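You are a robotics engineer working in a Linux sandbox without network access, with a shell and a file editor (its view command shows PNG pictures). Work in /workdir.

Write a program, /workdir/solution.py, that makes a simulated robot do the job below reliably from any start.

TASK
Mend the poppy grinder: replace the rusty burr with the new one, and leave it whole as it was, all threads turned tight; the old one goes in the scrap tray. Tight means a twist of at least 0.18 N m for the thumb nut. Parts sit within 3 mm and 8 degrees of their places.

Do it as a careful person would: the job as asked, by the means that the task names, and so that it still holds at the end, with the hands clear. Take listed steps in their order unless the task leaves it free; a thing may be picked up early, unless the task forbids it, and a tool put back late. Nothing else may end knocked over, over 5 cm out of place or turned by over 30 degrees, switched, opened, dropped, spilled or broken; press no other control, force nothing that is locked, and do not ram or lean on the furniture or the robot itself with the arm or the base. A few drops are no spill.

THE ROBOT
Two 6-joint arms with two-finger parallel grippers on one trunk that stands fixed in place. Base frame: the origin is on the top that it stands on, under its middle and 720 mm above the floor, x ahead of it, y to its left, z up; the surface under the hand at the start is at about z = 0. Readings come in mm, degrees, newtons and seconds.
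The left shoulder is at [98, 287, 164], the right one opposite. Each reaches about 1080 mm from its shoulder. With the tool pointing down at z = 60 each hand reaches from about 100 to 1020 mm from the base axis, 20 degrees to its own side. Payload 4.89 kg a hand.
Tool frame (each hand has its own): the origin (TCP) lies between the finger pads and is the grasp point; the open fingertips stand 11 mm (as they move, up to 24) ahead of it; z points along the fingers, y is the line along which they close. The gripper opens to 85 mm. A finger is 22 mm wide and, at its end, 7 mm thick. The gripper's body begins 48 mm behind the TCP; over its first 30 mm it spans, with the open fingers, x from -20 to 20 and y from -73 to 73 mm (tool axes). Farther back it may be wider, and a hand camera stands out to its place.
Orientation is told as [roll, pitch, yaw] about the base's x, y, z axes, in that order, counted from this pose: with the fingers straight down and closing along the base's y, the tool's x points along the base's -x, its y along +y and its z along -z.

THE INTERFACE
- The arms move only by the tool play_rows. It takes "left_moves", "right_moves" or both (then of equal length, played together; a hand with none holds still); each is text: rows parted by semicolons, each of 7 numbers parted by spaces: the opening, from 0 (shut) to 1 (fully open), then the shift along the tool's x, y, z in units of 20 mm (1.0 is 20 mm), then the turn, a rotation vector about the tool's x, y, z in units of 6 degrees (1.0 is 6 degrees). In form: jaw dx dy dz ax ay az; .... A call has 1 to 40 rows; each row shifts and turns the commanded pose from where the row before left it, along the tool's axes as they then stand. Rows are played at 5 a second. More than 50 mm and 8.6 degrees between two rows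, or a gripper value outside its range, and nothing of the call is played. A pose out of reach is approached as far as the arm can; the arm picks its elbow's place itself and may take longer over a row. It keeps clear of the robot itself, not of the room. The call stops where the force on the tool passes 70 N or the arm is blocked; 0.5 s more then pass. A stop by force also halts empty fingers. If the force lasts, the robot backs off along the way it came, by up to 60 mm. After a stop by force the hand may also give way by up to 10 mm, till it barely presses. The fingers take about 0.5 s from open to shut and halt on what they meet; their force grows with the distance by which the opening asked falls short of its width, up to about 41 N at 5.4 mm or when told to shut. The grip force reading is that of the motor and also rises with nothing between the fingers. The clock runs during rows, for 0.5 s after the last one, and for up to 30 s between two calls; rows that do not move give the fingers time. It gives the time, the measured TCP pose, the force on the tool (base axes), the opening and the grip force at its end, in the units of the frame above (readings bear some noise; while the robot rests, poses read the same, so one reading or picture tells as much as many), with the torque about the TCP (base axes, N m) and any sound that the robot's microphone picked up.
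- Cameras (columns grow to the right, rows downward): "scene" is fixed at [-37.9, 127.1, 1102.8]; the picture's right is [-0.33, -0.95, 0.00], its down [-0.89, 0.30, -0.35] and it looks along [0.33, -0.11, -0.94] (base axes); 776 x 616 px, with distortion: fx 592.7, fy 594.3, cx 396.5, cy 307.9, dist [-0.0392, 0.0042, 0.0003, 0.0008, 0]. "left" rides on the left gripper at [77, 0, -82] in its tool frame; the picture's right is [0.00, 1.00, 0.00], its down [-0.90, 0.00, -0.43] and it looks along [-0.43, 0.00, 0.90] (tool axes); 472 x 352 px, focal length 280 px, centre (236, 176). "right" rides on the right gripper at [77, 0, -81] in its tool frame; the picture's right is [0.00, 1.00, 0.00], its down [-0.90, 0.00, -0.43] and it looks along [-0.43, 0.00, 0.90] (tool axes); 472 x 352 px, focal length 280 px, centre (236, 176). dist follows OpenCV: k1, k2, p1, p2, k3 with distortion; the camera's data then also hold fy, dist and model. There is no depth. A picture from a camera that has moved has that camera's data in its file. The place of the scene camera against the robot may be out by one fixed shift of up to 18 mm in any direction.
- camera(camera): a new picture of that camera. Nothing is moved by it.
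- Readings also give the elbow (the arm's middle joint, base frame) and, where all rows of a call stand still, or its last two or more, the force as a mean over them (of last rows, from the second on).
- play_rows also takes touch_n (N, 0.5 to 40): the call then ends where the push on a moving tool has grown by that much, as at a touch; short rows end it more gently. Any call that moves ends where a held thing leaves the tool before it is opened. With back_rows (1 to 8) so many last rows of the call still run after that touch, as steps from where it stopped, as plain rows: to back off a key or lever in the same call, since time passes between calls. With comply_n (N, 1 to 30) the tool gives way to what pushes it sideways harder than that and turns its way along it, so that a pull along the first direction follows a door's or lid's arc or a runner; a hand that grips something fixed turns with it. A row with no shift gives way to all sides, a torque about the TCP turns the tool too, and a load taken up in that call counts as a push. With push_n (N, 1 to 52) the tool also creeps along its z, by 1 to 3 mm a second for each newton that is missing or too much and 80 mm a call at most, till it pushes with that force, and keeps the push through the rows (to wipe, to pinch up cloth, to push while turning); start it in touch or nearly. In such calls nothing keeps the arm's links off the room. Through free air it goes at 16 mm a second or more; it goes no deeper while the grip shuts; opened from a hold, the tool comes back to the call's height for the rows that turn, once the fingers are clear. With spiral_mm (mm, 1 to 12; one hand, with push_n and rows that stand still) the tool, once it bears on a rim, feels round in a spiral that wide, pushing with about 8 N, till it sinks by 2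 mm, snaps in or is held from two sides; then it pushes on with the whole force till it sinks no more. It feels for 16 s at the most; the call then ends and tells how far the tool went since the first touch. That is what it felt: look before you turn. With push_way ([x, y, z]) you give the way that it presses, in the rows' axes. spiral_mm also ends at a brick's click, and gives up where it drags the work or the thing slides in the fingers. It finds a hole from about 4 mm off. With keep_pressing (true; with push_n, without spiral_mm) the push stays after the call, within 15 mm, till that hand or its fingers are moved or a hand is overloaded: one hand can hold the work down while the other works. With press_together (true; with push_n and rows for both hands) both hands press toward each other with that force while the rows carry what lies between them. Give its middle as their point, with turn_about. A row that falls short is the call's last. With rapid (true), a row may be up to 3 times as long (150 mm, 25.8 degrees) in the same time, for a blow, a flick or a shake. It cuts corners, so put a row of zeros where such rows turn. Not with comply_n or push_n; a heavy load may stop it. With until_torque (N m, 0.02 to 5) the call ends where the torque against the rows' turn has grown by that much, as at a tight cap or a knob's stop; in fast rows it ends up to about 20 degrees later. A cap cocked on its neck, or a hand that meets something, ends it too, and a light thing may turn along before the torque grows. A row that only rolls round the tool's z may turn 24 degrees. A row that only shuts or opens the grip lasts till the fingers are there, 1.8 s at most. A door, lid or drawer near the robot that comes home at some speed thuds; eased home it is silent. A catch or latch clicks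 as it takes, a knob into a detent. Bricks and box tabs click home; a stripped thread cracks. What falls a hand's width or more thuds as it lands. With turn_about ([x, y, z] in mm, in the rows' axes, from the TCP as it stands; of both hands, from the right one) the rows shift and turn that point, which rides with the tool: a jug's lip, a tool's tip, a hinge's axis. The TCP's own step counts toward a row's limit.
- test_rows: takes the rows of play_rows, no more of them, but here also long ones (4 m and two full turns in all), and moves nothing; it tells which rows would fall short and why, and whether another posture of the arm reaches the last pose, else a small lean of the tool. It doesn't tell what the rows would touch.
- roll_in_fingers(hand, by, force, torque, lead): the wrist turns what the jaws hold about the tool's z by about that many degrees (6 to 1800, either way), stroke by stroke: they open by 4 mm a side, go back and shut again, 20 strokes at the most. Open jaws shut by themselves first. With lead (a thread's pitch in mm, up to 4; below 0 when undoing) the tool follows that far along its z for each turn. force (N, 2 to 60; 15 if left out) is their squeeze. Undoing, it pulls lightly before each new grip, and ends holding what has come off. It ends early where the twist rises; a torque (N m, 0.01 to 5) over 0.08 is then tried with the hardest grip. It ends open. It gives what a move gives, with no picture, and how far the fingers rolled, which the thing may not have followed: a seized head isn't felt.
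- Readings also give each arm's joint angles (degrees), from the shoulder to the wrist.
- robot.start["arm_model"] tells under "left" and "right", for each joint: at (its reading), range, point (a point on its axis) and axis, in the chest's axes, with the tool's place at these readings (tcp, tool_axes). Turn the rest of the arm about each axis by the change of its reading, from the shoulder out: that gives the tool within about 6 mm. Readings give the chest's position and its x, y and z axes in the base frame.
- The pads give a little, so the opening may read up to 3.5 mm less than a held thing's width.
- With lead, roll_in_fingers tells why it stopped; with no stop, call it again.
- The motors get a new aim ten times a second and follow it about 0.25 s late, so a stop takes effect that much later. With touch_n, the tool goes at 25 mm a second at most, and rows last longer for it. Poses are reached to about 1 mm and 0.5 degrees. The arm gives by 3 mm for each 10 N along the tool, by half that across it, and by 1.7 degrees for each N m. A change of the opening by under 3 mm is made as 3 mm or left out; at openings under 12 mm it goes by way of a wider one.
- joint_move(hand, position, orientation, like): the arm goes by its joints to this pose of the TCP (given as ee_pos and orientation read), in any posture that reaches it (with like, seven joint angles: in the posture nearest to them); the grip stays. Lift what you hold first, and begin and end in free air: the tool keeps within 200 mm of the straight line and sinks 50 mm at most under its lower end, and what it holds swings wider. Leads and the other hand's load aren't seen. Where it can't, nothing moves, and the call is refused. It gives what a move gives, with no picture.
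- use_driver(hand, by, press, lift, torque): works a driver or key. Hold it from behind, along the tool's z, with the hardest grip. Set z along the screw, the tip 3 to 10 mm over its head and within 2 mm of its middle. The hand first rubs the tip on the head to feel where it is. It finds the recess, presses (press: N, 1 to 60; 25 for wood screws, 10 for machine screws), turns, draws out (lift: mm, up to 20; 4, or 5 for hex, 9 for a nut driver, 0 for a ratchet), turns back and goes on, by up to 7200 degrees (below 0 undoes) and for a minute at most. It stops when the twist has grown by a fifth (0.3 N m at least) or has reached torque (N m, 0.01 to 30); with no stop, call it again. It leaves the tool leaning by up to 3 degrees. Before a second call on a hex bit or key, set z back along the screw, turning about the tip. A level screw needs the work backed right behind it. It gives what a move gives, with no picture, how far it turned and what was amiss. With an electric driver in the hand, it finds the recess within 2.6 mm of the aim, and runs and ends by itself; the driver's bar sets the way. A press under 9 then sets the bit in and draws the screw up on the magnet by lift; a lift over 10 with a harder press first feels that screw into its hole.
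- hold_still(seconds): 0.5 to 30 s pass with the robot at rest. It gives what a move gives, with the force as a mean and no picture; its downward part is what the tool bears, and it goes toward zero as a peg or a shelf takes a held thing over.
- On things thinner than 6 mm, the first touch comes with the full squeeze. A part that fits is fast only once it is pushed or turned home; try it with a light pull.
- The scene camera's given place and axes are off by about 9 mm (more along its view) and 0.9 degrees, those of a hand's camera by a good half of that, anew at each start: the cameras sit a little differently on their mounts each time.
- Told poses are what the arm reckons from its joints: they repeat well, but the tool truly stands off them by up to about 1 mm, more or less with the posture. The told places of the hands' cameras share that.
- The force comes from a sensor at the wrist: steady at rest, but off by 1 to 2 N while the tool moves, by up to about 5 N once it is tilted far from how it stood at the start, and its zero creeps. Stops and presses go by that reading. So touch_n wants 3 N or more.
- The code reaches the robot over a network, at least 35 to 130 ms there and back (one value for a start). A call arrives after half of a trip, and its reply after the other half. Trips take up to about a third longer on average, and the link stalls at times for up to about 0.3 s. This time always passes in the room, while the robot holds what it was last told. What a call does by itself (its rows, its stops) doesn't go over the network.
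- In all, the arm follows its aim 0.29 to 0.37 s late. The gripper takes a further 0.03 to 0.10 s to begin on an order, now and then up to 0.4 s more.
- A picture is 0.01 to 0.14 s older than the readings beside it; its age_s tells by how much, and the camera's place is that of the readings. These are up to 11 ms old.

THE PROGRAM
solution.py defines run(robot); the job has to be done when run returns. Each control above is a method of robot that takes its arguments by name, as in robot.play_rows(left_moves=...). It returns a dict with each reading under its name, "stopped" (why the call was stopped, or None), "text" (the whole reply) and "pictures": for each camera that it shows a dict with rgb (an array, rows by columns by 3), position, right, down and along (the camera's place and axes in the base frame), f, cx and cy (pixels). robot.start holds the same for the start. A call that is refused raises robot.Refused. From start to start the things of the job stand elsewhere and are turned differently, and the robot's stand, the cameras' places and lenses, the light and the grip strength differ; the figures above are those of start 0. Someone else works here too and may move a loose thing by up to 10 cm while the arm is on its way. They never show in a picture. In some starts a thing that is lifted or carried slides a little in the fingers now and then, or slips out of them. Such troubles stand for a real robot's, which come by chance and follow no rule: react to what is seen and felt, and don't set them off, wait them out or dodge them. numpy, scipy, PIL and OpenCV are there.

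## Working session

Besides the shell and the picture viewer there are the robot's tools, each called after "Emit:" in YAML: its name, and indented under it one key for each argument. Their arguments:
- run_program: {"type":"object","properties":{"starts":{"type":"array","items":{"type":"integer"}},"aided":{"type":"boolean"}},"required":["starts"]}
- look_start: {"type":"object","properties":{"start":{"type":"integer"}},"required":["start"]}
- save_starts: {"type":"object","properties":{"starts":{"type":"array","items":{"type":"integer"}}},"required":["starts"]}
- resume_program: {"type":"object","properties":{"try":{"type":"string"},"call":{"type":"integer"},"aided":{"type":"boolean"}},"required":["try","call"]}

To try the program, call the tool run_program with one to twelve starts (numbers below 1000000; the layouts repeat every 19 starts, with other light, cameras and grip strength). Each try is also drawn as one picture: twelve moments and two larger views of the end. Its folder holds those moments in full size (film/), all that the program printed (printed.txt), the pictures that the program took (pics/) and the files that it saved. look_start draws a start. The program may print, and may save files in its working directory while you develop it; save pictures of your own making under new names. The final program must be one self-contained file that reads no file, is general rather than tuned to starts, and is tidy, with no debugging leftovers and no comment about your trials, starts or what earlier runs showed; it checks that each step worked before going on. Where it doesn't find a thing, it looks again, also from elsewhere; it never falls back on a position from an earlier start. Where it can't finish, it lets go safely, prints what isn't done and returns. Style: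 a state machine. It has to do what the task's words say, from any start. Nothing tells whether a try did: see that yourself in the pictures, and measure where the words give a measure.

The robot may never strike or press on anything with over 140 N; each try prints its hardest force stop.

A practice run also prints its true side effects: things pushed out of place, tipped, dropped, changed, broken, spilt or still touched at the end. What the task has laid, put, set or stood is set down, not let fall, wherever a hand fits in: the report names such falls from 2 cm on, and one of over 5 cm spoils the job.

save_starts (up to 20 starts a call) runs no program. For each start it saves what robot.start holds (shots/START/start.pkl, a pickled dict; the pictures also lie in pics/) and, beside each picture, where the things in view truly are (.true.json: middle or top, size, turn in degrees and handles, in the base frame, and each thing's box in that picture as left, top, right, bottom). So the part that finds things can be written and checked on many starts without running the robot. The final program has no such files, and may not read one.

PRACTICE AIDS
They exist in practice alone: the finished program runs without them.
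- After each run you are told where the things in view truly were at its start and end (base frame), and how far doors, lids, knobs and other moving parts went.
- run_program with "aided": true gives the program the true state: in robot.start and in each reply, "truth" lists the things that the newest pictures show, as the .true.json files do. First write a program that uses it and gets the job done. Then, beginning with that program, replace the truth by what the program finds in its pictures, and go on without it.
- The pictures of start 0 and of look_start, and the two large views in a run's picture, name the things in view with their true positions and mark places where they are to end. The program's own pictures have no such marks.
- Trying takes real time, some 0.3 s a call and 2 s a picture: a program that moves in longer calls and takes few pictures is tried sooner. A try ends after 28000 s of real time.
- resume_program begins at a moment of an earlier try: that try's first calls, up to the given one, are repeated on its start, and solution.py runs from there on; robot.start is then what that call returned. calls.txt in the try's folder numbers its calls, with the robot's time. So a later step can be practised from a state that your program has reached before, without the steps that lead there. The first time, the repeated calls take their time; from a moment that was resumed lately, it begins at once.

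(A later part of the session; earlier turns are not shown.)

```bash
cd /workdir && cat src/55_plans.py src/58_worker.py
```

```text
# --------------------------------------------------------------------------
# Planning: where to look from, how to grip, where to put things down
# --------------------------------------------------------------------------

CLEARANCE = 20.0        # by so much the fingers open wider than what they take
PAD_DEPTH = 8.5         # how far behind the fingertips a fallen part is pinched
DETOUR = 70.0           # the cost of a grasp that only takes a part to a better place


class Obstacles:
    """Convex pieces, taken as upright prisms."""

    def __init__(self, hulls):
        self.walls = [ConvexHull(hull[:, :2], qhull_options="QJ").equations for hull in hulls]
        self.tops = np.array([hull[:, 2].max() for hull in hulls])

    def distances(self, points):
        return np.stack([(points[..., :2] @ walls[:, :2].T + walls[:, 2]).max(-1)
                         for walls in self.walls], -1)

    def room(self, points):
        """How far a cloud of points keeps from what stands beside it."""
        beside = points[..., 2:] < self.tops + 0.5
        return np.where(beside, self.distances(points), 200).min((-1, -2))

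    def rise(self, points, margin):
        """How far the points have to rise to be over everything within the margin."""
        return np.where(self.distances(points) < margin, self.tops - points[..., 2:], -200).max()


class Grasp(NamedTuple):
    """lean: the hand's, for setting the part down. ready: it can go where it belongs like this."""

    hand: Pose
    width: float
    lean: float = 0.0
    ready: bool = True
    cost: float = 0.0


def into_reach(arm, pose, pivot):
    """The pose, leaned outward about the pivot as far as it takes; None if that doesn't help."""
    hinge = np.cross(unit(at_height(pivot - arm.base, 0)), EZ)
    leaned = (Pose(pivot, rotation(hinge * lean)) @ Pose(-pivot) @ pose for lean in range(0, 31, 5))
    return next(filter(arm.reaches, leaned), None)


def viewpoint(arm, cloud, obstacles, place, height, yaw, ahead):
    """A pose with a free view of a place that lies so far ahead, turned as near to yaw as may be."""
    def merit(pose):
        sight = np.linspace(place + 12 * EZ, pose(CAMERA), 16)
        return min(obstacles.room(sight), 20) - 0.1 * abs(wrap(pose.yaw - yaw)) - pose.tilt

    poses = [standing(at_height(place, height) - ahead * towards(yaw + turn), yaw + turn)
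             for turn in range(0, 360, 30)]
    poses = [raised(pose, max(0, obstacles.rise(pose(cloud), 10) + 10)) for pose in poses]
    poses = [pose for pose in (into_reach(arm, pose, place) for pose in poses) if pose]
    return max(poses, key=merit, default=None)


def upright_grasps(part, pose):
    """Grasps from straight above of a part that stands on its underside."""
    level = standing(pose.p, pose.yaw)
    for turn in range(0, 360, min(part.period, 180) or 15):
        ready = part.period < 360 or turn == 0
        yield Grasp(level @ standing((0, 0, part.grip), part.twist + turn), part.width,
                    ready=ready, cost=0 if ready else 15)


def leaning_grasps(part, pose, scrap):
    """Grasps by the handle. A swing about the line of closing then sets the part upright, or on
    its side if it lies upside down; failing that, it is only moved."""
    ways = range(0, 360, 30) if pose.slant < 8 else heading(pose.axis) + np.array([0, 180])
    for way in ways:
        tilt = math.degrees(math.atan2(pose.axis @ towards(way), pose.axis[2]))
        swing = tilt if abs(tilt) < 135 else 90
        for lean in range(-60, 61, 5 if pose.tilt >= 8 else 20):
            hand = Pose(pose(part.handle), about_z(way) @ rotation(EY * lean))
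            hand = hand @ Pose((0, 0, fingertip(part.girth) - PAD_DEPTH))
            for after, cost in [(lean, 20)] if scrap else [(lean - swing, 20), (lean, DETOUR)]:
                if -38 <= after <= 56:
                    yield Grasp(hand, part.girth, after, scrap, cost + (lean ** 2 + 2 * after ** 2) / 300)


def plan_grasp(arm, bench, part, pose):
    """The best way to take a loose part that lies in this pose; None if there is none."""
    grasps = list(leaning_grasps(part, pose, scrap=part is bench.old_burr))
    if pose.tilt < 4:
        grasps += upright_grasps(part, pose)
    obstacles = Obstacles(bench.hulls(but=[part]))
    best, best_merit = None, -math.inf
    for grasp in sorted(grasps, key=lambda grasp: grasp.cost):
        if 12 - grasp.cost < best_merit:
            break
        points = grasp.hand(np.vstack([hand_points(round(grasp.width + extra))
                                       for extra in (0, CLEARANCE)]))
        sunk = max(0, np.max(bench.ground(points, part) + 0.8 - points[:, 2]))
        hand, points = raised(grasp.hand, sunk), points + sunk * EZ
        if sunk > 9.5 or not (arm.reaches(hand) and arm.reaches(raised(hand, 35))):
            continue
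        room = obstacles.room(points)
        merit = (min(room, 12) - grasp.cost - sunk - 0.02 * abs(arm.twist(hand) - arm.twist(arm.aim))
                 - 0.03 * bench.beyond_board(points).max())
        if room > 2 and merit > best_merit:
            best, best_merit = grasp._replace(hand=hand), merit
    return best


def landing(part, hold, lean, yaw, place):
    """The hand's pose in which the part that it holds rests with its middle over the place."""
    rest = part.shape.resting(about_z(yaw) @ rotation(EY * lean) @ hold.R)
    return Pose(place) @ rest @ hold.inverse()


def can_go_on(arm, bench, part, pose):
    """Whether a part that is set down in this pose can be taken again to some purpose."""
    if pose.tilt < 25:
        grasp = plan_grasp(arm, bench, part, standing(at_height(pose.p, BOARD_TOP), pose.yaw))
        return grasp is not None and grasp.ready
    grasp = plan_grasp(arm, bench, part, pose)
    return grasp is not None and grasp.cost < DETOUR


def plan_parking(arm, bench, part, hold, grasp):
    """The hand's pose for setting a part down on a free spot, well inside the board."""
    obstacles = Obstacles(bench.hulls() + bench.bumps)
    spots = grid(bench.board((0, 80, BOARD_TOP)), 220, 12)
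    spots = spots[bench.on_board(spots, 20)]
    pieces = np.array([hull.mean(0) for hull in part.shape.hulls])
    options = []
    for yaw in range(0, 360, 30):
        hand = landing(part, hold, grasp.lean, yaw, (0, 0, 0))
        points = (hand @ hold)(pieces) * [1, 1, 0] + spots[:, None]
        sideways = np.abs(bench.board.inverse()(points)[..., 0]).max(1)
        merits = (np.minimum(obstacles.room(points), 44) - 0.2 * sideways
                  - 0.7 * np.maximum(bench.beyond_board(points).max(1), -45)
                  - 0.02 * abs(arm.twist(Pose(spots.mean(0)) @ hand)))
        options += [(merits[k], Pose(spots[k]) @ hand) for k in np.argsort(-merits)[:120]]
    cloud = hand_points(round(grasp.width + CLEARANCE))
    for _, hand in sorted(options, key=lambda option: -option[0]):
        if (arm.reaches(raised(hand, 40))
                and obstacles.room(hand(np.vstack([cloud, hold(part.shape.corners)]))) > 10
                and can_go_on(arm, bench, part, hand @ hold)):
            return hand
    raise Stuck(f"there is no free spot for the {part.name}")


def plan_scrapping(arm, bench, hold, grasp, floor):
    """The hand's pose for setting the rusty burr down on this point of the tray's floor."""
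    obstacles = Obstacles(bench.hulls())
    cloud = np.vstack([hand_points(round(grasp.width + CLEARANCE)), hold(bench.old_burr.shape.corners)])
    hands = (into_reach(arm, raised(landing(bench.old_burr, hold, grasp.lean, yaw, floor), 30), floor)
             for yaw in range(0, 360, 20))
    hands = [raised(hand, -30) for hand in hands if hand]
    if not hands:
        raise Stuck("the scrap tray is out of reach")
    return max(hands, key=lambda hand: min(obstacles.room(hand(cloud)), 12) - hand.tilt
               - 0.02 * abs(arm.twist(hand) - arm.twist(arm.aim)))


# --------------------------------------------------------------------------
# Skills of the working arm
# --------------------------------------------------------------------------

HEADROOM = 14.0
SEARCH_HEIGHT = 300.0
SEARCH_PLACES = [(0, 130), (-200, 130), (-200, -30), (180, -30), (160, 150), (0, -110), (0, 270)]


class Worker:
    """The right arm and its camera. load is the part that it carries, hold its pose in the hand."""

    def __init__(self, robot, bench):
        self.robot, self.bench, self.arm = robot, bench, Arm(robot, "right")
        self.load = self.grasp = self.hold = None

    @property
    def load_pose(self):
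        return self.arm.hand @ self.hold

    def over_post(self, z):
        return at_height(self.bench.grinder.p, z)

    def cloud(self, opening):
        """Points all through the hand and its load, in the hand's frame."""
        if self.load:
            return np.vstack([hand_points(round(self.grasp.width)), self.hold(self.load.shape.corners)])
        return hand_points(round(opening))

    def travel(self, goal, opening=60.0):
        """Up, across over all that stands in the way, and down. An empty hand opens on the way."""
        arm, cloud = self.arm, self.cloud(max(opening, self.arm.opening))
        obstacles = Obstacles(self.bench.hulls())
        arm.take_bearings()
        level = max(pose.p[2] + obstacles.rise(pose(cloud), 24) + HEADROOM
                    for pose in [arm.aim, *arm.path(arm.aim, goal)])
        if level > arm.aim.p[2]:
            arm.rise(level - arm.aim.p[2], 20)
        if not self.load:
            arm.open(opening, 0)
        arm.to(raised(goal, max(0, level - goal.p[2]))).to(goal, 25).wait(1).play()

    # Looking

    def look(self):
        picture = self.robot.camera(camera="right")["pictures"]["right"]
        hand = self.arm.hand
        return View(picture, hand, [hand(box) for box in finger_boxes(self.arm.gap)], self.bench.lens)

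    def look_for(self, thing, place, height, yaw, ahead=0.0):
        """A view of the place where the thing may be; None if there is nowhere to look from."""
        obstacles = Obstacles(self.bench.hulls(but=[thing, self.bench.tray]))
        pose = viewpoint(self.arm, self.cloud(FULL_OPENING), obstacles, place, height, yaw, ahead)
        if pose is None:
            return None
        self.travel(pose, FULL_OPENING)
        view = self.look()
        if self.load:
            return view.without([self.load_pose(hull) for hull in self.load.shape.hulls])
        return view

    def look_closely(self, thing, place, yaw):
        return self.look_for(thing, place, 92 + 0.45 * thing.shape.size, yaw)

    def recognise(self, thing, view, place):
        """Note the thing's pose if the view shows it at the place."""
        found = self.bench.spot(thing, view, place, 25) if view else None
        if credible(found):
            thing.note(found.pose)
        return credible(found)

    def guesses(self, thing):
        """Places where the thing may be: where it last was, then what is seen of it from higher up."""
        places = [self.bench.board((x, y, 0)) for x, y in SEARCH_PLACES]
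        if thing.last_place is not None:
            yield thing.last_place
            thing.pose = None
            places.sort(key=lambda place: apart(place, thing.last_place))
            places.insert(0, thing.last_place)
        for turn in (0, 110, -110):
            for place in places:
                view = self.look_for(thing, place, SEARCH_HEIGHT, self.arm.stance(Pose(place))[0] + turn,
                                     sight_ahead(SEARCH_HEIGHT))
                found = self.bench.spot(thing, view, place, 170) if view else None
                if found and found.score > 0.42:
                    yield thing.middle(found.pose)

    def locate(self, thing):
        """Find a loose thing. Gives the close view that shows it."""
        for place in self.guesses(thing):
            view = self.look_closely(thing, place, self.arm.aim.yaw)
            if self.recognise(thing, view, place):
                return view
        raise Stuck(f"the {thing.name} is nowhere to be seen")

    def measure(self, part):
        """Find a loose part and take its pose from two sides."""
        first = self.locate(part)
        turn = -80 if self.arm.twist(first.hand) > 0 else 80
        views = [first, self.look_closely(part, part.last_place, first.hand.yaw + turn)]
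        found = self.bench.refine(part, part.pose, [view for view in views if view])
        if not credible(found) or views[1] and views[1].support(part.shape, found.pose).edges < 0.33:
            raise Trouble(f"the {part.name} is not where it just was")
        part.note(found.pose)

    def view_post(self, yaw, height=160):
        self.travel(standing(self.over_post(height), yaw), 50)
        return self.look()

    def find_grinder_again(self):
        """Follow the grinder, should it have been shifted on its board. Gives that shift."""
        bench, last = self.bench, self.bench.grinder
        views = [self.view_post(last.yaw + turn, 200) for turn in (90, 180)]
        found = bench.spot_grinder(bench.body, views, last.p, 110, last.yaw + np.arange(-40, 41, 8))
        if not credible(found):
            raise Trouble("the grinder is not where it was")
        if apart(found.pose.p, last.p) > 1.2 or abs(wrap(found.pose.yaw - last.yaw)) > 1.5:
            bench.grinder = standing(at_height(found.pose.p, 0), found.pose.yaw)
        return bench.grinder @ last.inverse()

    def see_on_post(self, part, yaw):
        """The part's pose if it is seen on the post, else None. yaw is the crank's."""
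        for turn in (180, 100):
            found = self.bench.spot_on_post(part, self.view_post(yaw + turn), yaw)
            if credible(found):
                return found.pose
        return None

    # Gripping and carrying

    def grips(self, width):
        return abs(self.arm.gap - width) < 2.2

    def reach_for(self, part, grasp):
        """Bring the open fingers down round the part."""
        self.travel(raised(grasp.hand, 35), grasp.width + CLEARANCE)
        self.arm.go_exactly(raised(grasp.hand, 30))
        if self.arm.rise(-30, 5).wait(1).play(touch_n=7):
            raise Trouble(f"the fingers met something on their way to the {part.name}")

    def grip(self, part, grasp):
        arm = self.arm
        self.reach_for(part, grasp)
        arm.close().play()
        if part.period == 60 and 1.2 < arm.gap - grasp.width < 3.5 and grasp.width == part.width:
            arm.open(grasp.width + 10, 1).roll(-math.copysign(25, arm.twist(arm.aim))).close().play()
        if not self.grips(grasp.width):
            raise Trouble(f"the fingers missed the {part.name}")
        self.take(part, grasp)

    def take(self, part, grasp):
        self.load, self.grasp, self.hold = part, grasp, grasp.hand.inverse() @ part.pose
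        part.pose = None

    def check_hold(self):
        """Make sure that the load is still there, and see how it now sits between the pads."""
        if not self.grips(self.grasp.width):
            raise Trouble(f"the {self.load.name} has slipped")
        found = self.bench.spot_in_hand(self.load, self.look(), self.hold)
        if found.support.edges > 0.4:
            self.hold = self.arm.hand.inverse() @ found.pose

    def release(self):
        part, self.load = self.load, None
        part.note(self.load_pose)
        self.arm.open(self.grasp.width + CLEARANCE).rise(35, 12).play()

    def set_down(self, hand, ground):
        """Lower the load from over this pose till it stands on the ground there, and let go."""
        self.travel(raised(hand, 28))
        self.check_hold()
        corners = self.load.shape.corners
        self.arm.rise(ground + 12 - self.load_pose(corners)[:, 2].min(), 12).play()
        touched = self.arm.rise(-32, 4).play(touch_n=4)
        if not touched or self.load_pose(corners)[:, 2].min() > ground + 10:
            self.bench.bumps.append(self.load_pose(corners))
            raise Trouble(f"there is no firm ground for the {self.load.name} there")
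        self.release()

    # Work at the post

    def slide_down_post(self, slack):
        """Lower the load along the post, feeling for its hole where it catches."""
        arm, part = self.arm, self.load
        for attempt in range(6):
            arm.rise(part.seat - 5 - self.load_pose.p[2], 3).play(touch_n=5)
            if self.load_pose.p[2] > part.seat + slack and attempt:
                self.check_hold()
            if self.load_pose.p[2] < part.seat + slack:
                return
            if part is self.bench.crank and attempt % 2:
                sweep, hub = 6 * attempt, self.load_pose.p
                arm.wait(2).orbit(hub, sweep, 4).orbit(hub, -2 * sweep, 4).orbit(hub, sweep, 4)
                arm.play(push_n=5)
            else:
                arm.wait(5).play(push_n=6, spiral_mm=4)
        raise Trouble(f"the {part.name} won't go down the post")

    def nut_grasp(self, twist):
        nut = self.bench.nut
        hand = self.arm.twisted(self.over_post(nut.pose.p[2] + nut.grip), twist)
        return Grasp(hand, nut.width, ready=False)

    def regrip_nut(self, twist):
        """Open, roll the wrist back to this twist and take the nut on the post again."""
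        grasp = self.nut_grasp(twist)
        self.arm.open(grasp.width + 14, 1).to(grasp.hand).close().play()
        if not self.grips(grasp.width):
            raise Trouble("the fingers missed the thumb nut")

    def pull_is_resisted(self):
        """Pull lightly on what the fingers hold; if it doesn't come, ease off again."""
        arm = self.arm
        arm.rise(3.5).wait(2).play()
        resisted = arm.aim.p[2] - arm.hand.p[2] > 1.6
        if resisted:
            arm.rise(-3.5)
        return resisted
```

```bash
cd /workdir && cat src/60_job.py; cat dev/wrap.py dev/inject.py dev/plan_any.py dev/v2.py dev/brief.sh dev/ed.py dev/build.sh
```

```text
# --------------------------------------------------------------------------
# The job, as a state machine
# --------------------------------------------------------------------------

OVERVIEWS = [(200, 70, 0), (380, 70, 0), (220, -40, -35), (220, 130, 45)]     # x, y, yaw
OVERVIEW_HEIGHT = 390.0
GRINDER_VIEWS = [(-30, 230), (150, 200), (60, 160), (-60, 160), (-150, 165)]  # twist, height
STROKE = 2 * WRIST_RANGE
THREAD_START = 7.4          # so far over its seat the nut meets the thread
TORQUE = 0.28               # N m; well over the 0.18 that count as tight
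PATIENCE = 16


class State(Enum):
    CHOOSE = auto()
    MAKE_ROOM = auto()
    SURVEY = auto()
    UNSCREW = auto()
    TAKE_OFF = auto()
    FETCH = auto()
    PUT_ASIDE = auto()
    SCRAP = auto()
    MOUNT = auto()
    START_THREAD = auto()
    SCREW_DOWN = auto()
    TIGHTEN = auto()
    INSPECT = auto()
    RECOVER = auto()
    TAKE_STOCK = auto()
    GIVE_UP = auto()
    END = auto()


class Job:
    """Each state is the method of its name, and gives the next state."""

    def __init__(self, robot):
        self.bench = bench = Bench()
        self.worker = Worker(robot, bench)
        self.arm, self.idle_arm = self.worker.arm, Arm(robot, "left")
        self.wanted = [bench.new_burr, bench.crank, bench.collar, bench.nut]
        self.stack = []             # the parts on the post, from below
        self.amiss = set()          # those of them that have to be put on again
        self.part = None            # the part being worked on
        self.crank_turn = None      # how the crank was turned against the grinder at first
        self.room_made = self.scrapped = self.tight = self.post_in_doubt = False

    @property
    def crank_yaw(self):
        return self.bench.grinder.yaw + self.crank_turn

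    def run(self):
        state, troubles = State.CHOOSE, 0
        while state is not State.END:
            try:
                state = getattr(self, state.name.lower())()
            except Trouble as trouble:
                troubles += 1
                print(f"{state.name}: {trouble}")
                state = State.RECOVER if troubles < PATIENCE else State.GIVE_UP
            except Stuck as reason:
                print(f"{state.name}: {reason}")
                state = State.GIVE_UP

    def stack_is_sound(self):
        return self.stack == self.wanted[:len(self.stack)] and not self.amiss

    def choose(self):
        bench, worker = self.bench, self.worker
        if not self.room_made:
            return State.MAKE_ROOM
        if self.crank_turn is None:
            return State.SURVEY
        if worker.load:
            if worker.grasp.ready and worker.load is bench.old_burr:
                return State.SCRAP
            is_next = self.stack_is_sound() and worker.load is self.wanted[len(self.stack)]
            return State.MOUNT if worker.grasp.ready and is_next else State.PUT_ASIDE
        if self.post_in_doubt:
            return State.TAKE_STOCK
        if not self.stack_is_sound():
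            self.part = self.stack[-1]
            return State.UNSCREW if self.part is bench.nut else State.TAKE_OFF
        if not self.scrapped or self.stack != self.wanted:
            self.part = self.wanted[len(self.stack)] if self.scrapped else bench.old_burr
            return State.FETCH
        self.part = bench.nut
        return State.INSPECT if self.tight else State.SCREW_DOWN

    # Getting ready

    def make_room(self):
        """Swing the left arm out and back, away from the bench."""
        arm = self.idle_arm
        start, end = arm.aim, 132.0
        way, radius = heading(start.p - arm.base), apart(start.p, arm.base)
        for u in np.linspace(0, 1, 2 + int(abs(end - way) / 4.8))[1:]:
            p = arm.base + (radius + u * (540 - radius)) * towards(way + u * (end - way))
            z = start.p[2] + min(1, 3 * u) * (400 - start.p[2])
            arm.to(standing(at_height(p, z), start.yaw + u * (end - way)), 49)
        arm.play()
        self.room_made = True
        return State.CHOOSE

    def survey(self):
        """Find the grinder, the tray and the new burr, and learn how the camera sits."""
        bench, worker = self.bench, self.worker
        for x, y, yaw in OVERVIEWS:
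            self.arm.to(standing((x, y, OVERVIEW_HEIGHT), yaw)).wait(1).play()
            overview = worker.look()
            middle = vec(x, y, 0) + sight_ahead(OVERVIEW_HEIGHT) * towards(yaw)
            found = bench.spot_grinder(bench.whole, [overview], middle, 330, range(0, 360, 8))
            if credible(found) and self.measure_grinder(found.pose, overview):
                break
        else:
            raise Stuck("the grinder is nowhere to be seen")
        bench.learn_colour_cast(overview)
        self.stack = [bench.old_burr, bench.crank, bench.collar, bench.nut]
        seen = worker.see_on_post(bench.crank, bench.grinder.yaw) or bench.grinder
        for part in self.stack:
            part.note(standing(worker.over_post(part.seat), seen.yaw))
        overview = overview.without([])
        for thing in (bench.tray, bench.new_burr):
            found = bench.spot(thing, overview, bench.board((0, 75, 0)), 330)
            if credible(found):
                thing.note(found.pose)
            else:
                worker.locate(thing)
        self.crank_turn = wrap(seen.yaw - bench.grinder.yaw)
        return State.CHOOSE

    def measure_grinder(self, pose, overview):
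        """Look at the grinder from all round, and fit it and the camera's seat to those views."""
        bench, arm = self.bench, self.arm
        bench.lens.offset = Pose()
        pose, views = standing(at_height(pose.p, 0), pose.yaw), [overview]
        for twist, height in GRINDER_VIEWS:
            goal = arm.twisted(at_height(pose.p, height), twist)
            if arm.reaches(goal):
                arm.to(goal).wait(1).play()
                views.append(self.worker.look())
                pose = calibrate(bench.whole, pose, views, bench.lens)
        bench.board = bench.grinder = standing(at_height(pose.p, 0), pose.yaw)
        return len(views) > 3 and credible(sighting(bench.whole, pose, views))

    # Taking apart

    def unscrew(self):
        """Turn the nut up its thread, stroke by stroke, till it can be lifted off."""
        worker, nut = self.worker, self.bench.nut
        lead = PITCH * STROKE / 360
        self.tight = False
        worker.reach_for(nut, worker.nut_grasp(-WRIST_RANGE))
        for _ in range(12):
            worker.regrip_nut(-WRIST_RANGE)
            rise = min(lead, nut.seat + THREAD_START + 1 - nut.pose.p[2])
            nut.note(raised(nut.pose, rise))
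            self.arm.roll(STROKE).rise(rise)
            if not worker.pull_is_resisted():
                worker.take(nut, worker.nut_grasp(WRIST_RANGE))
                return self.lift_off()
        raise Trouble("the thumb nut won't come off")

    def take_off(self):
        bench, worker, part = self.bench, self.worker, self.part
        if part is bench.crank:
            part.note(worker.see_on_post(part, part.pose.yaw) or part.pose)
            self.stack[0].note(standing(self.stack[0].pose.p, part.pose.yaw))
        z = part.pose.p[2] if part.pose.p[2] > part.seat + 3.5 else part.seat
        across = (bench.crank.pose.yaw if bench.crank in self.stack else self.crank_yaw) + 180
        grasps = [grasp for grasp in upright_grasps(part, standing(worker.over_post(z), part.pose.yaw))
                  if self.arm.reaches(grasp.hand)]
        worker.grip(part, min(grasps, key=lambda grasp: abs(wrap(grasp.hand.yaw - across))))
        return self.lift_off()

    def lift_off(self):
        """Draw the top part, which is in the fingers, straight up off the post."""
        self.amiss.discard(self.stack.pop())
        way = POST_TOP + HEADROOM - self.worker.load_pose.p[2]
        self.arm.rise(10, 4).rise(max(way - 10, 0), 13).wait(1).play()
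        self.worker.check_hold()
        return State.CHOOSE

    # Loose parts

    def fetch(self):
        worker, part = self.worker, self.part
        worker.measure(part)
        if part is self.bench.old_burr and self.bench.is_scrapped():
            self.scrapped = True
            return State.CHOOSE
        grasp = plan_grasp(self.arm, self.bench, part, part.pose)
        if grasp is None:
            raise Trouble(f"there is no way to grip the {part.name} where it lies")
        worker.grip(part, grasp)
        self.arm.rise(15, 8).wait(1).play()
        worker.check_hold()
        return State.CHOOSE

    def put_aside(self):
        worker, part = self.worker, self.worker.load
        worker.set_down(plan_parking(self.arm, self.bench, part, worker.hold, worker.grasp), BOARD_TOP)
        if not worker.recognise(part, worker.look_closely(part, part.last_place, self.arm.aim.yaw),
                                part.last_place):
            worker.locate(part)
        return State.CHOOSE

    def scrap(self):
        bench, worker = self.bench, self.worker
        worker.locate(bench.tray)
        floor = bench.tray.pose((0, 0, TRAY_FLOOR))
        if not bench.on_board(floor, 30):
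            floor += 8 * unit(at_height(bench.board((0, 75, 0)) - floor, 0))
        worker.set_down(plan_scrapping(self.arm, bench, worker.hold, worker.grasp, floor), floor[2])
        self.check_tray()
        return State.CHOOSE

    def check_tray(self):
        bench, worker = self.bench, self.worker
        view = worker.locate(bench.tray)
        if not worker.recognise(bench.old_burr, view, bench.tray.last_place):
            worker.locate(bench.old_burr)
        self.scrapped = bench.is_scrapped()

    # Putting together

    def lined_up(self, z):
        """The hand's pose in which its load is over the post at this height, turned to fit."""
        bench, part, hold = self.bench, self.worker.load, self.worker.hold
        point = self.worker.over_post(z)
        if hold.tilt < 2.5:
            hold = standing(hold.p, hold.yaw)
        if part is bench.nut:
            yaw = self.arm.twisted(point, WRIST_RANGE - 1).yaw + hold.yaw
        else:
            yaw = self.crank_yaw + 180 + hold.yaw
        if part.period:
            flats = self.stack[0].pose.yaw if self.stack else self.crank_yaw
            yaw += wrap(flats - yaw, 60)
        return standing(point, yaw) @ hold.inverse()

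    def mount(self):
        bench, worker, arm, part = self.bench, self.worker, self.arm, self.worker.load
        worker.travel(self.lined_up(POST_TOP + HEADROOM))
        worker.check_hold()
        if worker.hold.tilt > 9:
            raise Trouble(f"the {part.name} sits askew in the fingers")
        arm.go_exactly(self.lined_up(POST_TOP + 7), worker.hold.p)
        worker.slide_down_post(THREAD_START + 2 if part is bench.nut else 8.5)
        if part is bench.nut:
            return State.START_THREAD
        error = wrap(self.crank_yaw - worker.load_pose.yaw)
        if part is bench.crank and abs(error) > 1.5:
            arm.orbit(worker.load_pose.p, error, 4).wait(1).play()
        worker.release()
        self.stack.append(part)
        seen = worker.see_on_post(part, self.crank_yaw)
        if seen and seen.p[2] > part.seat + 5:
            part.note(seen)
            self.amiss.add(part)
        else:
            part.note(standing(worker.over_post(part.seat), part.pose.yaw))
        return State.CHOOSE

    def start_thread(self):
        """Turn the nut in under a light push, till a pull shows that the thread has caught."""
        worker, arm, nut = self.worker, self.arm, self.bench.nut
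        for _ in range(3):
            start, axis = arm.aim, worker.load_pose.p
            arm.rise(-1.5).orbit(axis, 4 - STROKE).play(until_torque=0.15)
            if worker.pull_is_resisted():
                worker.load = None
                nut.note(Pose(worker.over_post(nut.seat + THREAD_START - PITCH)))
                self.stack.append(nut)
                return State.SCREW_DOWN
            arm.to(raised(start, 2)).play()
            arm.rise(-8, 2).play(touch_n=4)
            arm.wait(5).play(push_n=6, spiral_mm=3)
        raise Trouble("the thumb nut doesn't catch the thread")

    def screw_down(self):
        """Run the nut down till it meets the collar."""
        worker, arm, nut = self.worker, self.arm, self.bench.nut
        if not worker.grips(nut.width):
            worker.reach_for(nut, worker.nut_grasp(WRIST_RANGE))
        for _ in range(11):
            worker.regrip_nut(WRIST_RANGE)
            met = arm.roll(-STROKE).play(until_torque=0.12)
            turned = WRIST_RANGE - arm.twist(arm.hand)
            nut.note(Pose(worker.over_post(max(nut.seat, nut.pose.p[2] - PITCH * turned / 360))))
            if met and nut.pose.p[2] < nut.seat + 2.5:
                return State.TIGHTEN
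            if met and turned < 45:
                break
        self.amiss.add(nut)
        raise Trouble("the thumb nut doesn't run down its thread")

    def tighten(self):
        """Turn the nut on till the wrist feels the twist that is aimed at."""
        arm, grasp = self.arm, self.worker.nut_grasp(100)
        arm.open(grasp.width + 14, 1).to(grasp.hand).wait(1).play()
        if not arm.twist_tight(TORQUE, PITCH):
            raise Trouble("the thumb nut isn't tight yet")
        arm.open(grasp.width + CLEARANCE).rise(35, 12).play()
        self.tight = True
        return State.CHOOSE

    def inspect(self):
        """Look the finished work over; what is wrong is done again."""
        bench, worker = self.bench, self.worker
        self.follow_grinder()
        crank, nut = (worker.see_on_post(part, self.crank_yaw) for part in (bench.crank, bench.nut))
        if nut is None or abs(nut.p[2] - bench.nut.seat) > 2.8:
            self.amiss.add(bench.nut)
        if crank and abs(wrap(crank.yaw - self.crank_yaw)) > 6.5:
            self.amiss.add(bench.crank)
        self.check_tray()
        if self.amiss or not self.scrapped:
            raise Trouble("the work doesn't pass")
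        self.withdraw()
        print(f"Done: the new burr is in, the thumb nut is tightened to {TORQUE} N m"
              " and the rusty burr is in the scrap tray.")
        return State.END

    # When things go wrong

    def recover(self):
        """Get clear, with the load if that is still held and comes freely."""
        worker, arm = self.worker, self.arm
        self.post_in_doubt |= self.near_post()
        if worker.load and worker.grips(worker.grasp.width):
            way = POST_TOP + HEADROOM - worker.load_pose.p[2] if self.near_post() else 25
            if not arm.rise(max(way, 5), 5).play(touch_n=20):
                return State.PUT_ASIDE
        if worker.load:
            worker.load.last_place = worker.load.middle(worker.load_pose)
            worker.load = None
        arm.open(max(arm.gap + CLEARANCE, 45)).rise(max(5, min(70, 180 - arm.aim.p[2])), 15).play()
        return State.CHOOSE

    def take_stock(self):
        """See where the grinder stands, and whether the part last worked on is on its post."""
        part = self.part
        self.follow_grinder()
        if part.pose is None or part in self.stack:
            seen = self.worker.see_on_post(part, self.crank_yaw)
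            if seen:
                part.note(seen)
            if seen and part not in self.stack:
                self.stack.append(part)
                self.amiss.add(part)
            if not seen and part in self.stack:
                self.stack.remove(part)
                self.amiss.discard(part)
                part.pose = None
        self.post_in_doubt = False
        return State.CHOOSE

    def follow_grinder(self):
        shift = self.worker.find_grinder_again()
        for part in self.stack:
            part.note(shift @ part.pose)

    def near_post(self):
        return self.crank_turn is not None and apart(self.arm.hand.p, self.bench.grinder.p) < 60

    def withdraw(self):
        """Leave the hand open, high over the board."""
        place = self.bench.board((0, 75, 280))
        self.worker.travel(self.arm.twisted(place, 0), FULL_OPENING)

    def give_up(self):
        """Set down what is held, get clear, and tell what isn't done."""
        bench, worker, arm = self.bench, self.worker, self.arm
        with suppress(Trouble, Stuck):
            if worker.load:
                worker.set_down(plan_parking(arm, bench, worker.load, worker.hold, worker.grasp),
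                                BOARD_TOP)
        with suppress(Trouble):
            if worker.load:
                arm.rise(-arm.aim.p[2], 5).play(touch_n=5)
            arm.open(arm.gap + CLEARANCE).rise(max(5, 220 - arm.aim.p[2]), 15).play()
        undone = [f"the {part.name} is not in its place" for part in self.wanted
                  if part not in self.stack or part in self.amiss or bench.old_burr in self.stack]
        undone += ["the thumb nut is not tightened"] * (not self.tight)
        undone += ["the rusty burr is not in the scrap tray"] * (not self.scrapped)
        print("Not done: " + "; ".join(undone or ["the last check"]) + ".")
        return State.END


def run(robot):
    Job(robot).run()


# ---- dev wrapper ----
import pickle, time, traceback, builtins
LOG = open('log.txt', 'w')
def log(*a): builtins.print(*a, file=LOG, flush=True)
def print(*a): builtins.print(*a); log('!!', *a)
SHORT = {'thumb nut':'nut','thrust collar':'collar','poppy grinder crank':'crank','rusty burr':'old','new burr':'new','scrap tray':'tray'}
MINE = {'thumb nut':'nut','collar':'collar','crank':'crank','rusty burr':'old','new burr':'new','scrap tray':'tray'}
TRUTH, DEV = {}, dict(n=0, shots=0, state='')
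def f1(v): return ' '.join('%.1f' % x for x in np.ravel(v))
class Proxy:
    def __init__(s, r): s._r = r; s.start = r.start; s.Refused = r.Refused
    def __getattr__(s, name):
        def call(**k):
            r = getattr(s._r, name)(**k); DEV['n'] += 1
            if name == 'camera':
                DEV['truth'] = r.get('truth')
                for t in r.get('truth') or []:
                    if t['name'] in SHORT and 'centre' in t:
                        n = SHORT[t['name']]; o = TRUTH.get(n); TRUTH[n] = t
                        if not o or np.abs(np.subtract(o['centre'], t['centre'])).max() > 1.5 or abs(o['tilt'] - t['tilt']) > 1 or (n == 'crank' and o['yaw'] != t['yaw']):
                            log('        #', n, f1(t['centre']), 'yaw', t['yaw'], 'tilt', t['tilt'], t['foot_top_z'])
            else:
                h = 'left' if 'left_moves' in k else 'right'
                opt = ','.join('%s=%s' % (a, b) for a, b in k.items() if 'moves' not in a)
                rows = k.get(h + '_moves', '').count(';') + 1
                log('%3d %5.1f r%-2d' % (DEV['n'], r['t'], rows), f1(r[h+'_ee_pos']), '|', f1(r[h+'_orientation']), '| F', f1(r[h+'_wrist_force']), '| Tz', r[h+'_wrist_torque'][2], '| g', r[h+'_finger_gap'], opt, (r['stopped'] or '').split('): ')[-1][:40], r.get('sound', ''), r.get('the right tool went since the first touch', ''))
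            return r
        return call
def _err(thing, pose):
    t = TRUTH.get(MINE[thing.name])
    if not t or pose is None: return ''
    return 'err ' + f1(thing.middle(pose) - t['centre']) + (' dyaw %.1f' % wrap(pose.yaw - t['yaw'], thing.period) if thing.period else '')
def _show(name):
    old = getattr(Bench, name)
    def new(self, thing, *a):
        t0 = time.process_time()
        found = old(thing, *a) if name == 'spot_in_hand' else old(self, thing, *a)
        if found is None: log('      ', name, thing.name, 'None')
        else: log('      ', name, thing.name, f1(found.pose.p), 'yaw %.1f tilt %.1f' % (found.pose.yaw, found.pose.tilt), 's %.2f e %.2f c %.2f v %.2f' % (found.score, *found.support), _err(thing, found.pose), '%.1fs' % (time.process_time() - t0))
        return found
    setattr(Bench, name, new)
for _n in ('spot', 'refine', 'spot_on_post', 'spot_in_hand'): _show(_n)
_look = Worker.look
def _look2(self):
    v = _look(self); DEV['shots'] += 1; b = self.bench; P = lambda p: None if p is None else (p.p, p.R)
    pic = dict(v.picture); pic['rgb'] = cv2.imencode('.png', pic['rgb'])[1]
    pickle.dump(dict(pic=pic, hand=P(v.hand), gap=self.arm.gap, truth=DEV.get('truth'), state=DEV['state'], grinder=P(b.grinder), board=P(b.board), lens=(P(b.lens.offset), b.lens.gain), poses=[P(t.pose) for t in b.things], load=self.load and self.load.name, hold=P(self.hold)), open('v_%03d.pkl' % DEV['shots'], 'wb'))
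    log('%3d   shot %d' % (DEV['n'], DEV['shots']))
    return v
Worker.look = _look2
def _state(name):
    old = getattr(Job, name)
    def new(self):
        DEV['state'] = name
        if name != 'choose': log('==', name, self.part.name if self.part else '')
        r = old(self)
        if name == 'survey': log('   grinder', f1(self.bench.grinder.p), '%.1f' % self.bench.grinder.yaw, 'crank %.1f' % self.crank_yaw, 'lens', f1(self.bench.lens.offset.p), f1(rotation_vector(self.bench.lens.offset.R)))
        return r
    setattr(Job, name, new)
for _s in State:
    if _s is not State.END: _state(_s.name.lower())
def run(robot):
    try:
        job = Job(Proxy(robot)); DEV['job'] = job
        job.run()
    except Exception:
        log(traceback.format_exc()); raise
    finally:
        builtins.print('cpu %.0f' % time.process_time())


# ---- dev fault injection: drop carried parts ----
_follow, _play, _travel = Arm.follow, Arm.play, Worker.travel
INJ = dict(plan=None, poses=[], armed=False)
def _follow2(self, poses):
    poses = list(poses); INJ['poses'] += poses
    return _follow(self, poses)
def _travel2(self, goal, opening=60.0):
    if INJ['plan'] is None:
        rng = INJ['rng'] = np.random.default_rng(int(self.robot.start['pictures']['right']['rgb'].sum()) + SALT)
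        INJ['plan'] = make_plan(rng); log('   plan', INJ['plan'])
    key = (self.load.name, DEV['state']) if self.load else None
    INJ['armed'] = key in INJ['plan'] and DEV['state'] != 'give_up' and apart(goal.p, self.arm.aim.p) > 60 and key
    try: return _travel(self, goal, opening)
    finally: INJ['armed'] = False
def _play2(self, **options):
    poses, INJ['poses'] = INJ['poses'], []
    if not INJ['armed']: return _play(self, **options)
    mode = INJ['plan'].pop(INJ['armed']); INJ['armed'] = False; rng = INJ['rng']; job = DEV['job']
    d = np.array([apart(p.p, job.bench.grinder.p) for p in poses])
    moving = [k for k in range(1, len(poses) - 1) if np.linalg.norm(poses[k].p - poses[k - 1].p) > 3]
    if mode == 'hopper':
        want = rng.uniform(15, 55); self.rows = []
        far = poses[int(np.argmax(d))]; near = poses[int(np.argmin(d))]
        top = max(p.p[2] for p in poses)
        self.aim = self.hand; self.rise(max(0, top - self.aim.p[2]))
        self.to(Pose(at_height(job.bench.grinder.p + want * unit(at_height(far.p - job.bench.grinder.p, 0)), top), near.R)).wait(1)
        self.open(self.gap + 12, 2)
    else:
        k = int(rng.choice(moving)); wide = '%.4f' % ((self.gap + 12) / 85)
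        self.rows = self.rows[:k] + [' '.join([wide] + r.split()[1:]) for r in self.rows[k:k + 2]]
        self.aim = poses[len(self.rows) - 1]
    self.close(); _play(self); INJ['poses'] = []
    log('   INJECTED', mode)
    self.aim = self.hand
    raise Trouble('injected slip')
Arm.follow, Arm.play, Worker.travel = _follow2, _play2, _travel2
CARRIES = [('thumb nut', 'put_aside'), ('collar', 'put_aside'), ('crank', 'put_aside'), ('rusty burr', 'scrap'),
           ('new burr', 'mount'), ('crank', 'mount'), ('collar', 'mount'), ('thumb nut', 'mount')]
SALT = 0
def make_plan(rng):
    return {CARRIES[k]: 'any' for k in rng.choice(8, 3, replace=False)}
"""Helpers for the v_NNN.pkl shots of the dev wrapper."""
import sys,glob,pickle; sys.path.insert(0,'/workdir/dev')
from mont import mont
for f in sorted(glob.glob('/workdir/src/[0-9]*.py')): exec(compile(open(f).read(),f,'exec'))
def P(t): return None if t is None else Pose(t[0],t[1])
def shot(run,n):
    d=pickle.load(open('/workdir/runs/%s/v_%03d.pkl'%(run,n),'rb'))
    pic=dict(d['pic']); pic['rgb']=cv2.imdecode(pic['rgb'],1)
    b=Bench(); b.lens.offset=P(d['lens'][0]); b.lens.gain=d['lens'][1]; b.grinder=P(d['grinder']); b.board=P(d.get('board') or d['grinder'])
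    for t,p in zip(b.things,d['poses']):
        if p is not None: t.note(P(p))
    h=P(d['hand']); v=View(pic,h,[h(c) for c in finger_boxes(d['gap'])],b.lens); v.d=d
    v.truth={t['name']:t for t in d['truth'] or [] if 'centre' in t}
    return b,v
def draw(v,items,X=None,mm=60,size=450,mask=False):
    rgb=v.rgb[:,:,::-1].copy()
    if mask: rgb[v.free==0]=rgb[v.free==0]//2+np.array([90,0,0],np.uint8)
    if X is None: k=size/472; u=np.array([236,176.]); W,H=size,int(size*352/472)
    else: X=np.array(X,float); u=v.project(X); k=size/2/(mm*v.scale(X)); W=H=size
    M=np.array([[k,0,W/2-k*u[0]],[0,k,H/2-k*u[1]]]); im=cv2.warpAffine(rgb,M,(W,H),flags=cv2.INTER_CUBIC)
    for sh,po in items:
        _,px,_,_=v.outline(sh,po)
        if len(px)==0: continue
        for p,ok in zip(px,v.shows(px)):
            q=M@np.append(p,1); cv2.circle(im,tuple(np.round(q*16).astype(int)),16,(0,255,0) if ok else (0,0,255),-1,cv2.LINE_AA,4)
    return im
#!/bin/bash
# brief.sh RUN PATTERN [lines] [nth]: the log from the nth match on, without routine moves
awk -v p="$2" -v k="${4:-1}" '$0~p{n++} n>=k' /workdir/runs/$1/log.txt | grep -E '^(==|!!)|^ +#|spot|refine|left the tool|INJ|shot|touch|push' | sed 's/^ *//; s/  */ /g; s/the held thing left the tool.*/LEFT/; s/ [0-9.]*s$//' | awk '/ shot /{s=$3; next} {if(s&&/^(spot|refine)/){printf "[%s] ",s}; print}' | cut -c1-140 | head -${3:-30}
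def sub(f, a, b, n=1):
    f='/workdir/src/'+f if not f.startswith(('/','dev')) else f
    s=open(f).read(); assert s.count(a)>=1, (f,a); assert n!=1 or s.count(a)==1, (f,a,s.count(a)); open(f,'w').write(s.replace(a,b))
def between(f, a, b, new):
    f='/workdir/src/'+f
    s=open(f).read(); i=s.index(a); j=s.index(b,i) if b else len(s); open(f,'w').write(s[:i]+new+s[j:])
#!/bin/bash
# build.sh [extra dev files...]: without arguments the final program
cd /workdir; cat src/[0-9]*.py "$@" > solution.py; python3 -m py_compile solution.py && wc -l solution.py
```

```bash
cd /workdir && ls runs | tail -15; dev/brief.sh 012_start104 INJECTED 40 1; echo; dev/brief.sh 012_start106 INJECTED 45 2
```

```text
011_start18
011_start4
011_start6
012_start100
012_start101
012_start102
012_start103
012_start104
012_start105
012_start106
012_start107
012_start108
012_start109
012_start110
012_start111
INJECTED any
!! PUT_ASIDE: injected slip
== recover thumb nut
== take_off collar
40 113.6 r7 231.3 62.2 114.2 | 0.1 -0.2 97.2 | F -0.9 0.1 0.8 | Tz 0.02 | g 42.3 touch_n=7 
# crank 235.0 19.0 93.0 yaw -83.0 tilt 5 [69.0, 117.0]
# collar 231.0 62.0 134.0 yaw -82.0 tilt 5 [127.0, 142.0]
# nut 448.0 32.0 20.0 yaw 169.0 tilt 0 [12.0, 28.0]
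[9] spot_in_hand collar 231.1 62.3 126.9 yaw -82.8 tilt 0.5 s 0.81 e 0.68 c 0.99 v 0.76 err 0.2 0.3 -0.8
== put_aside collar
# collar 378.0 79.0 48.0 yaw -119.0 tilt 5 [40.0, 55.0]
[10] spot_in_hand collar 378.3 79.6 40.5 yaw -120.0 tilt 0.4 s 0.81 e 0.69 c 1.00 v 0.74 err 0.3 0.5 -1.2
47 123.5 r8 378.6 80.0 36.0 | -0.1 0.1 60.0 | F -0.2 0.3 0.7 | Tz 0.01 | g 24.1 touch_n=4 the force on the tool changed by as much 
# collar 378.0 80.0 19.0 yaw -119.0 tilt 0 [12.0, 25.0]
[11] spot collar 378.0 79.4 12.0 yaw -0.0 tilt 0.0 s 0.83 e 0.71 c 1.00 v 1.00 err -0.0 -0.6 -0.7
== take_off crank
[12] spot_on_post crank 230.8 61.5 79.8 yaw -82.6 tilt 4.9 s 0.88 e 0.80 c 1.00 v 1.00 err 1.2 0.6 2.3 dyaw 0.4
55 134.5 r7 230.9 61.9 102.5 | 0.1 0.0 97.3 | F -0.3 -0.3 0.9 | Tz 0.03 | g 49.9 touch_n=7 
# crank 235.0 20.0 139.0 yaw -84.0 tilt 5 [115.0, 163.0]
[13] spot_in_hand crank 230.8 61.7 124.8 yaw -82.6 tilt 4.8 s 0.59 e 0.75 c 0.36 v 0.82 err 1.2 -0.1 1.3 dyaw 1.4
== put_aside crank
# crank 365.0 128.0 61.0 yaw 179.0 tilt 9 [34.0, 88.0]
[14] spot_in_hand crank 409.2 127.3 48.0 yaw 179.8 tilt 8.7 s 0.53 e 0.80 c 0.26 v 0.84 err 1.0 -0.5 -0.4 dyaw 0.8
62 145.3 r8 408.1 128.0 36.5 | 0.0 0.1 0.0 | F -0.9 0.6 1.5 | Tz 0.04 | g 31.3 touch_n=4 the force on the tool changed by as much 
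# crank 366.0 129.0 31.0 yaw 179.0 tilt 0 [12.0, 50.0]
[15] spot crank 408.5 128.5 12.0 yaw -179.7 tilt 0.0 s 0.74 e 0.70 c 0.80 v 1.00 err 1.7 -0.7 -0.0 dyaw 1.3
== take_off rusty burr
69 156.3 r7 231.4 61.8 102.1 | -0.1 0.0 67.3 | F -0.5 -0.3 1.4 | Tz 0.01 | g 36.0 touch_n=7 
# old 231.0 62.0 151.0 yaw -83.0 tilt 0 [126.0, 175.0]
[16] spot_in_hand rusty burr 231.2 61.3 126.1 yaw -82.7 tilt 0.2 s 0.72 e 0.57 c 0.96 v 0.67 err 0.2 -0.7 -0.4 dyaw 0.3
== scrap rusty burr
INJECTED any
!! SCRAP: injected slip
== recover rusty burr
== fetch rusty burr
# old 292.0 177.0 27.0 yaw -80.0 tilt 105 [1.0, 53.0]
[17] spot rusty burr None
[18] spot rusty burr 318.7 185.4 32.4 yaw -170.0 tilt 101.4 s 0.69 e 0.56 c 1.00 v 1.00 err 3.7 1.3 0.6 dyaw 30.0
[19] spot rusty burr 314.3 178.5 39.6 yaw -158.5 tilt 100.6 s 0.69 e 0.58 c 0.97 v 1.00 err -1.4 -2.9 8.1 dyaw -18.5
[20] refine rusty burr 314.1 179.2 37.9 yaw -131.1 tilt 98.8 s 0.57 e 0.45 c 0.98 v 1.00 err -1.5 -3.3 7.2 dyaw 8.9
```

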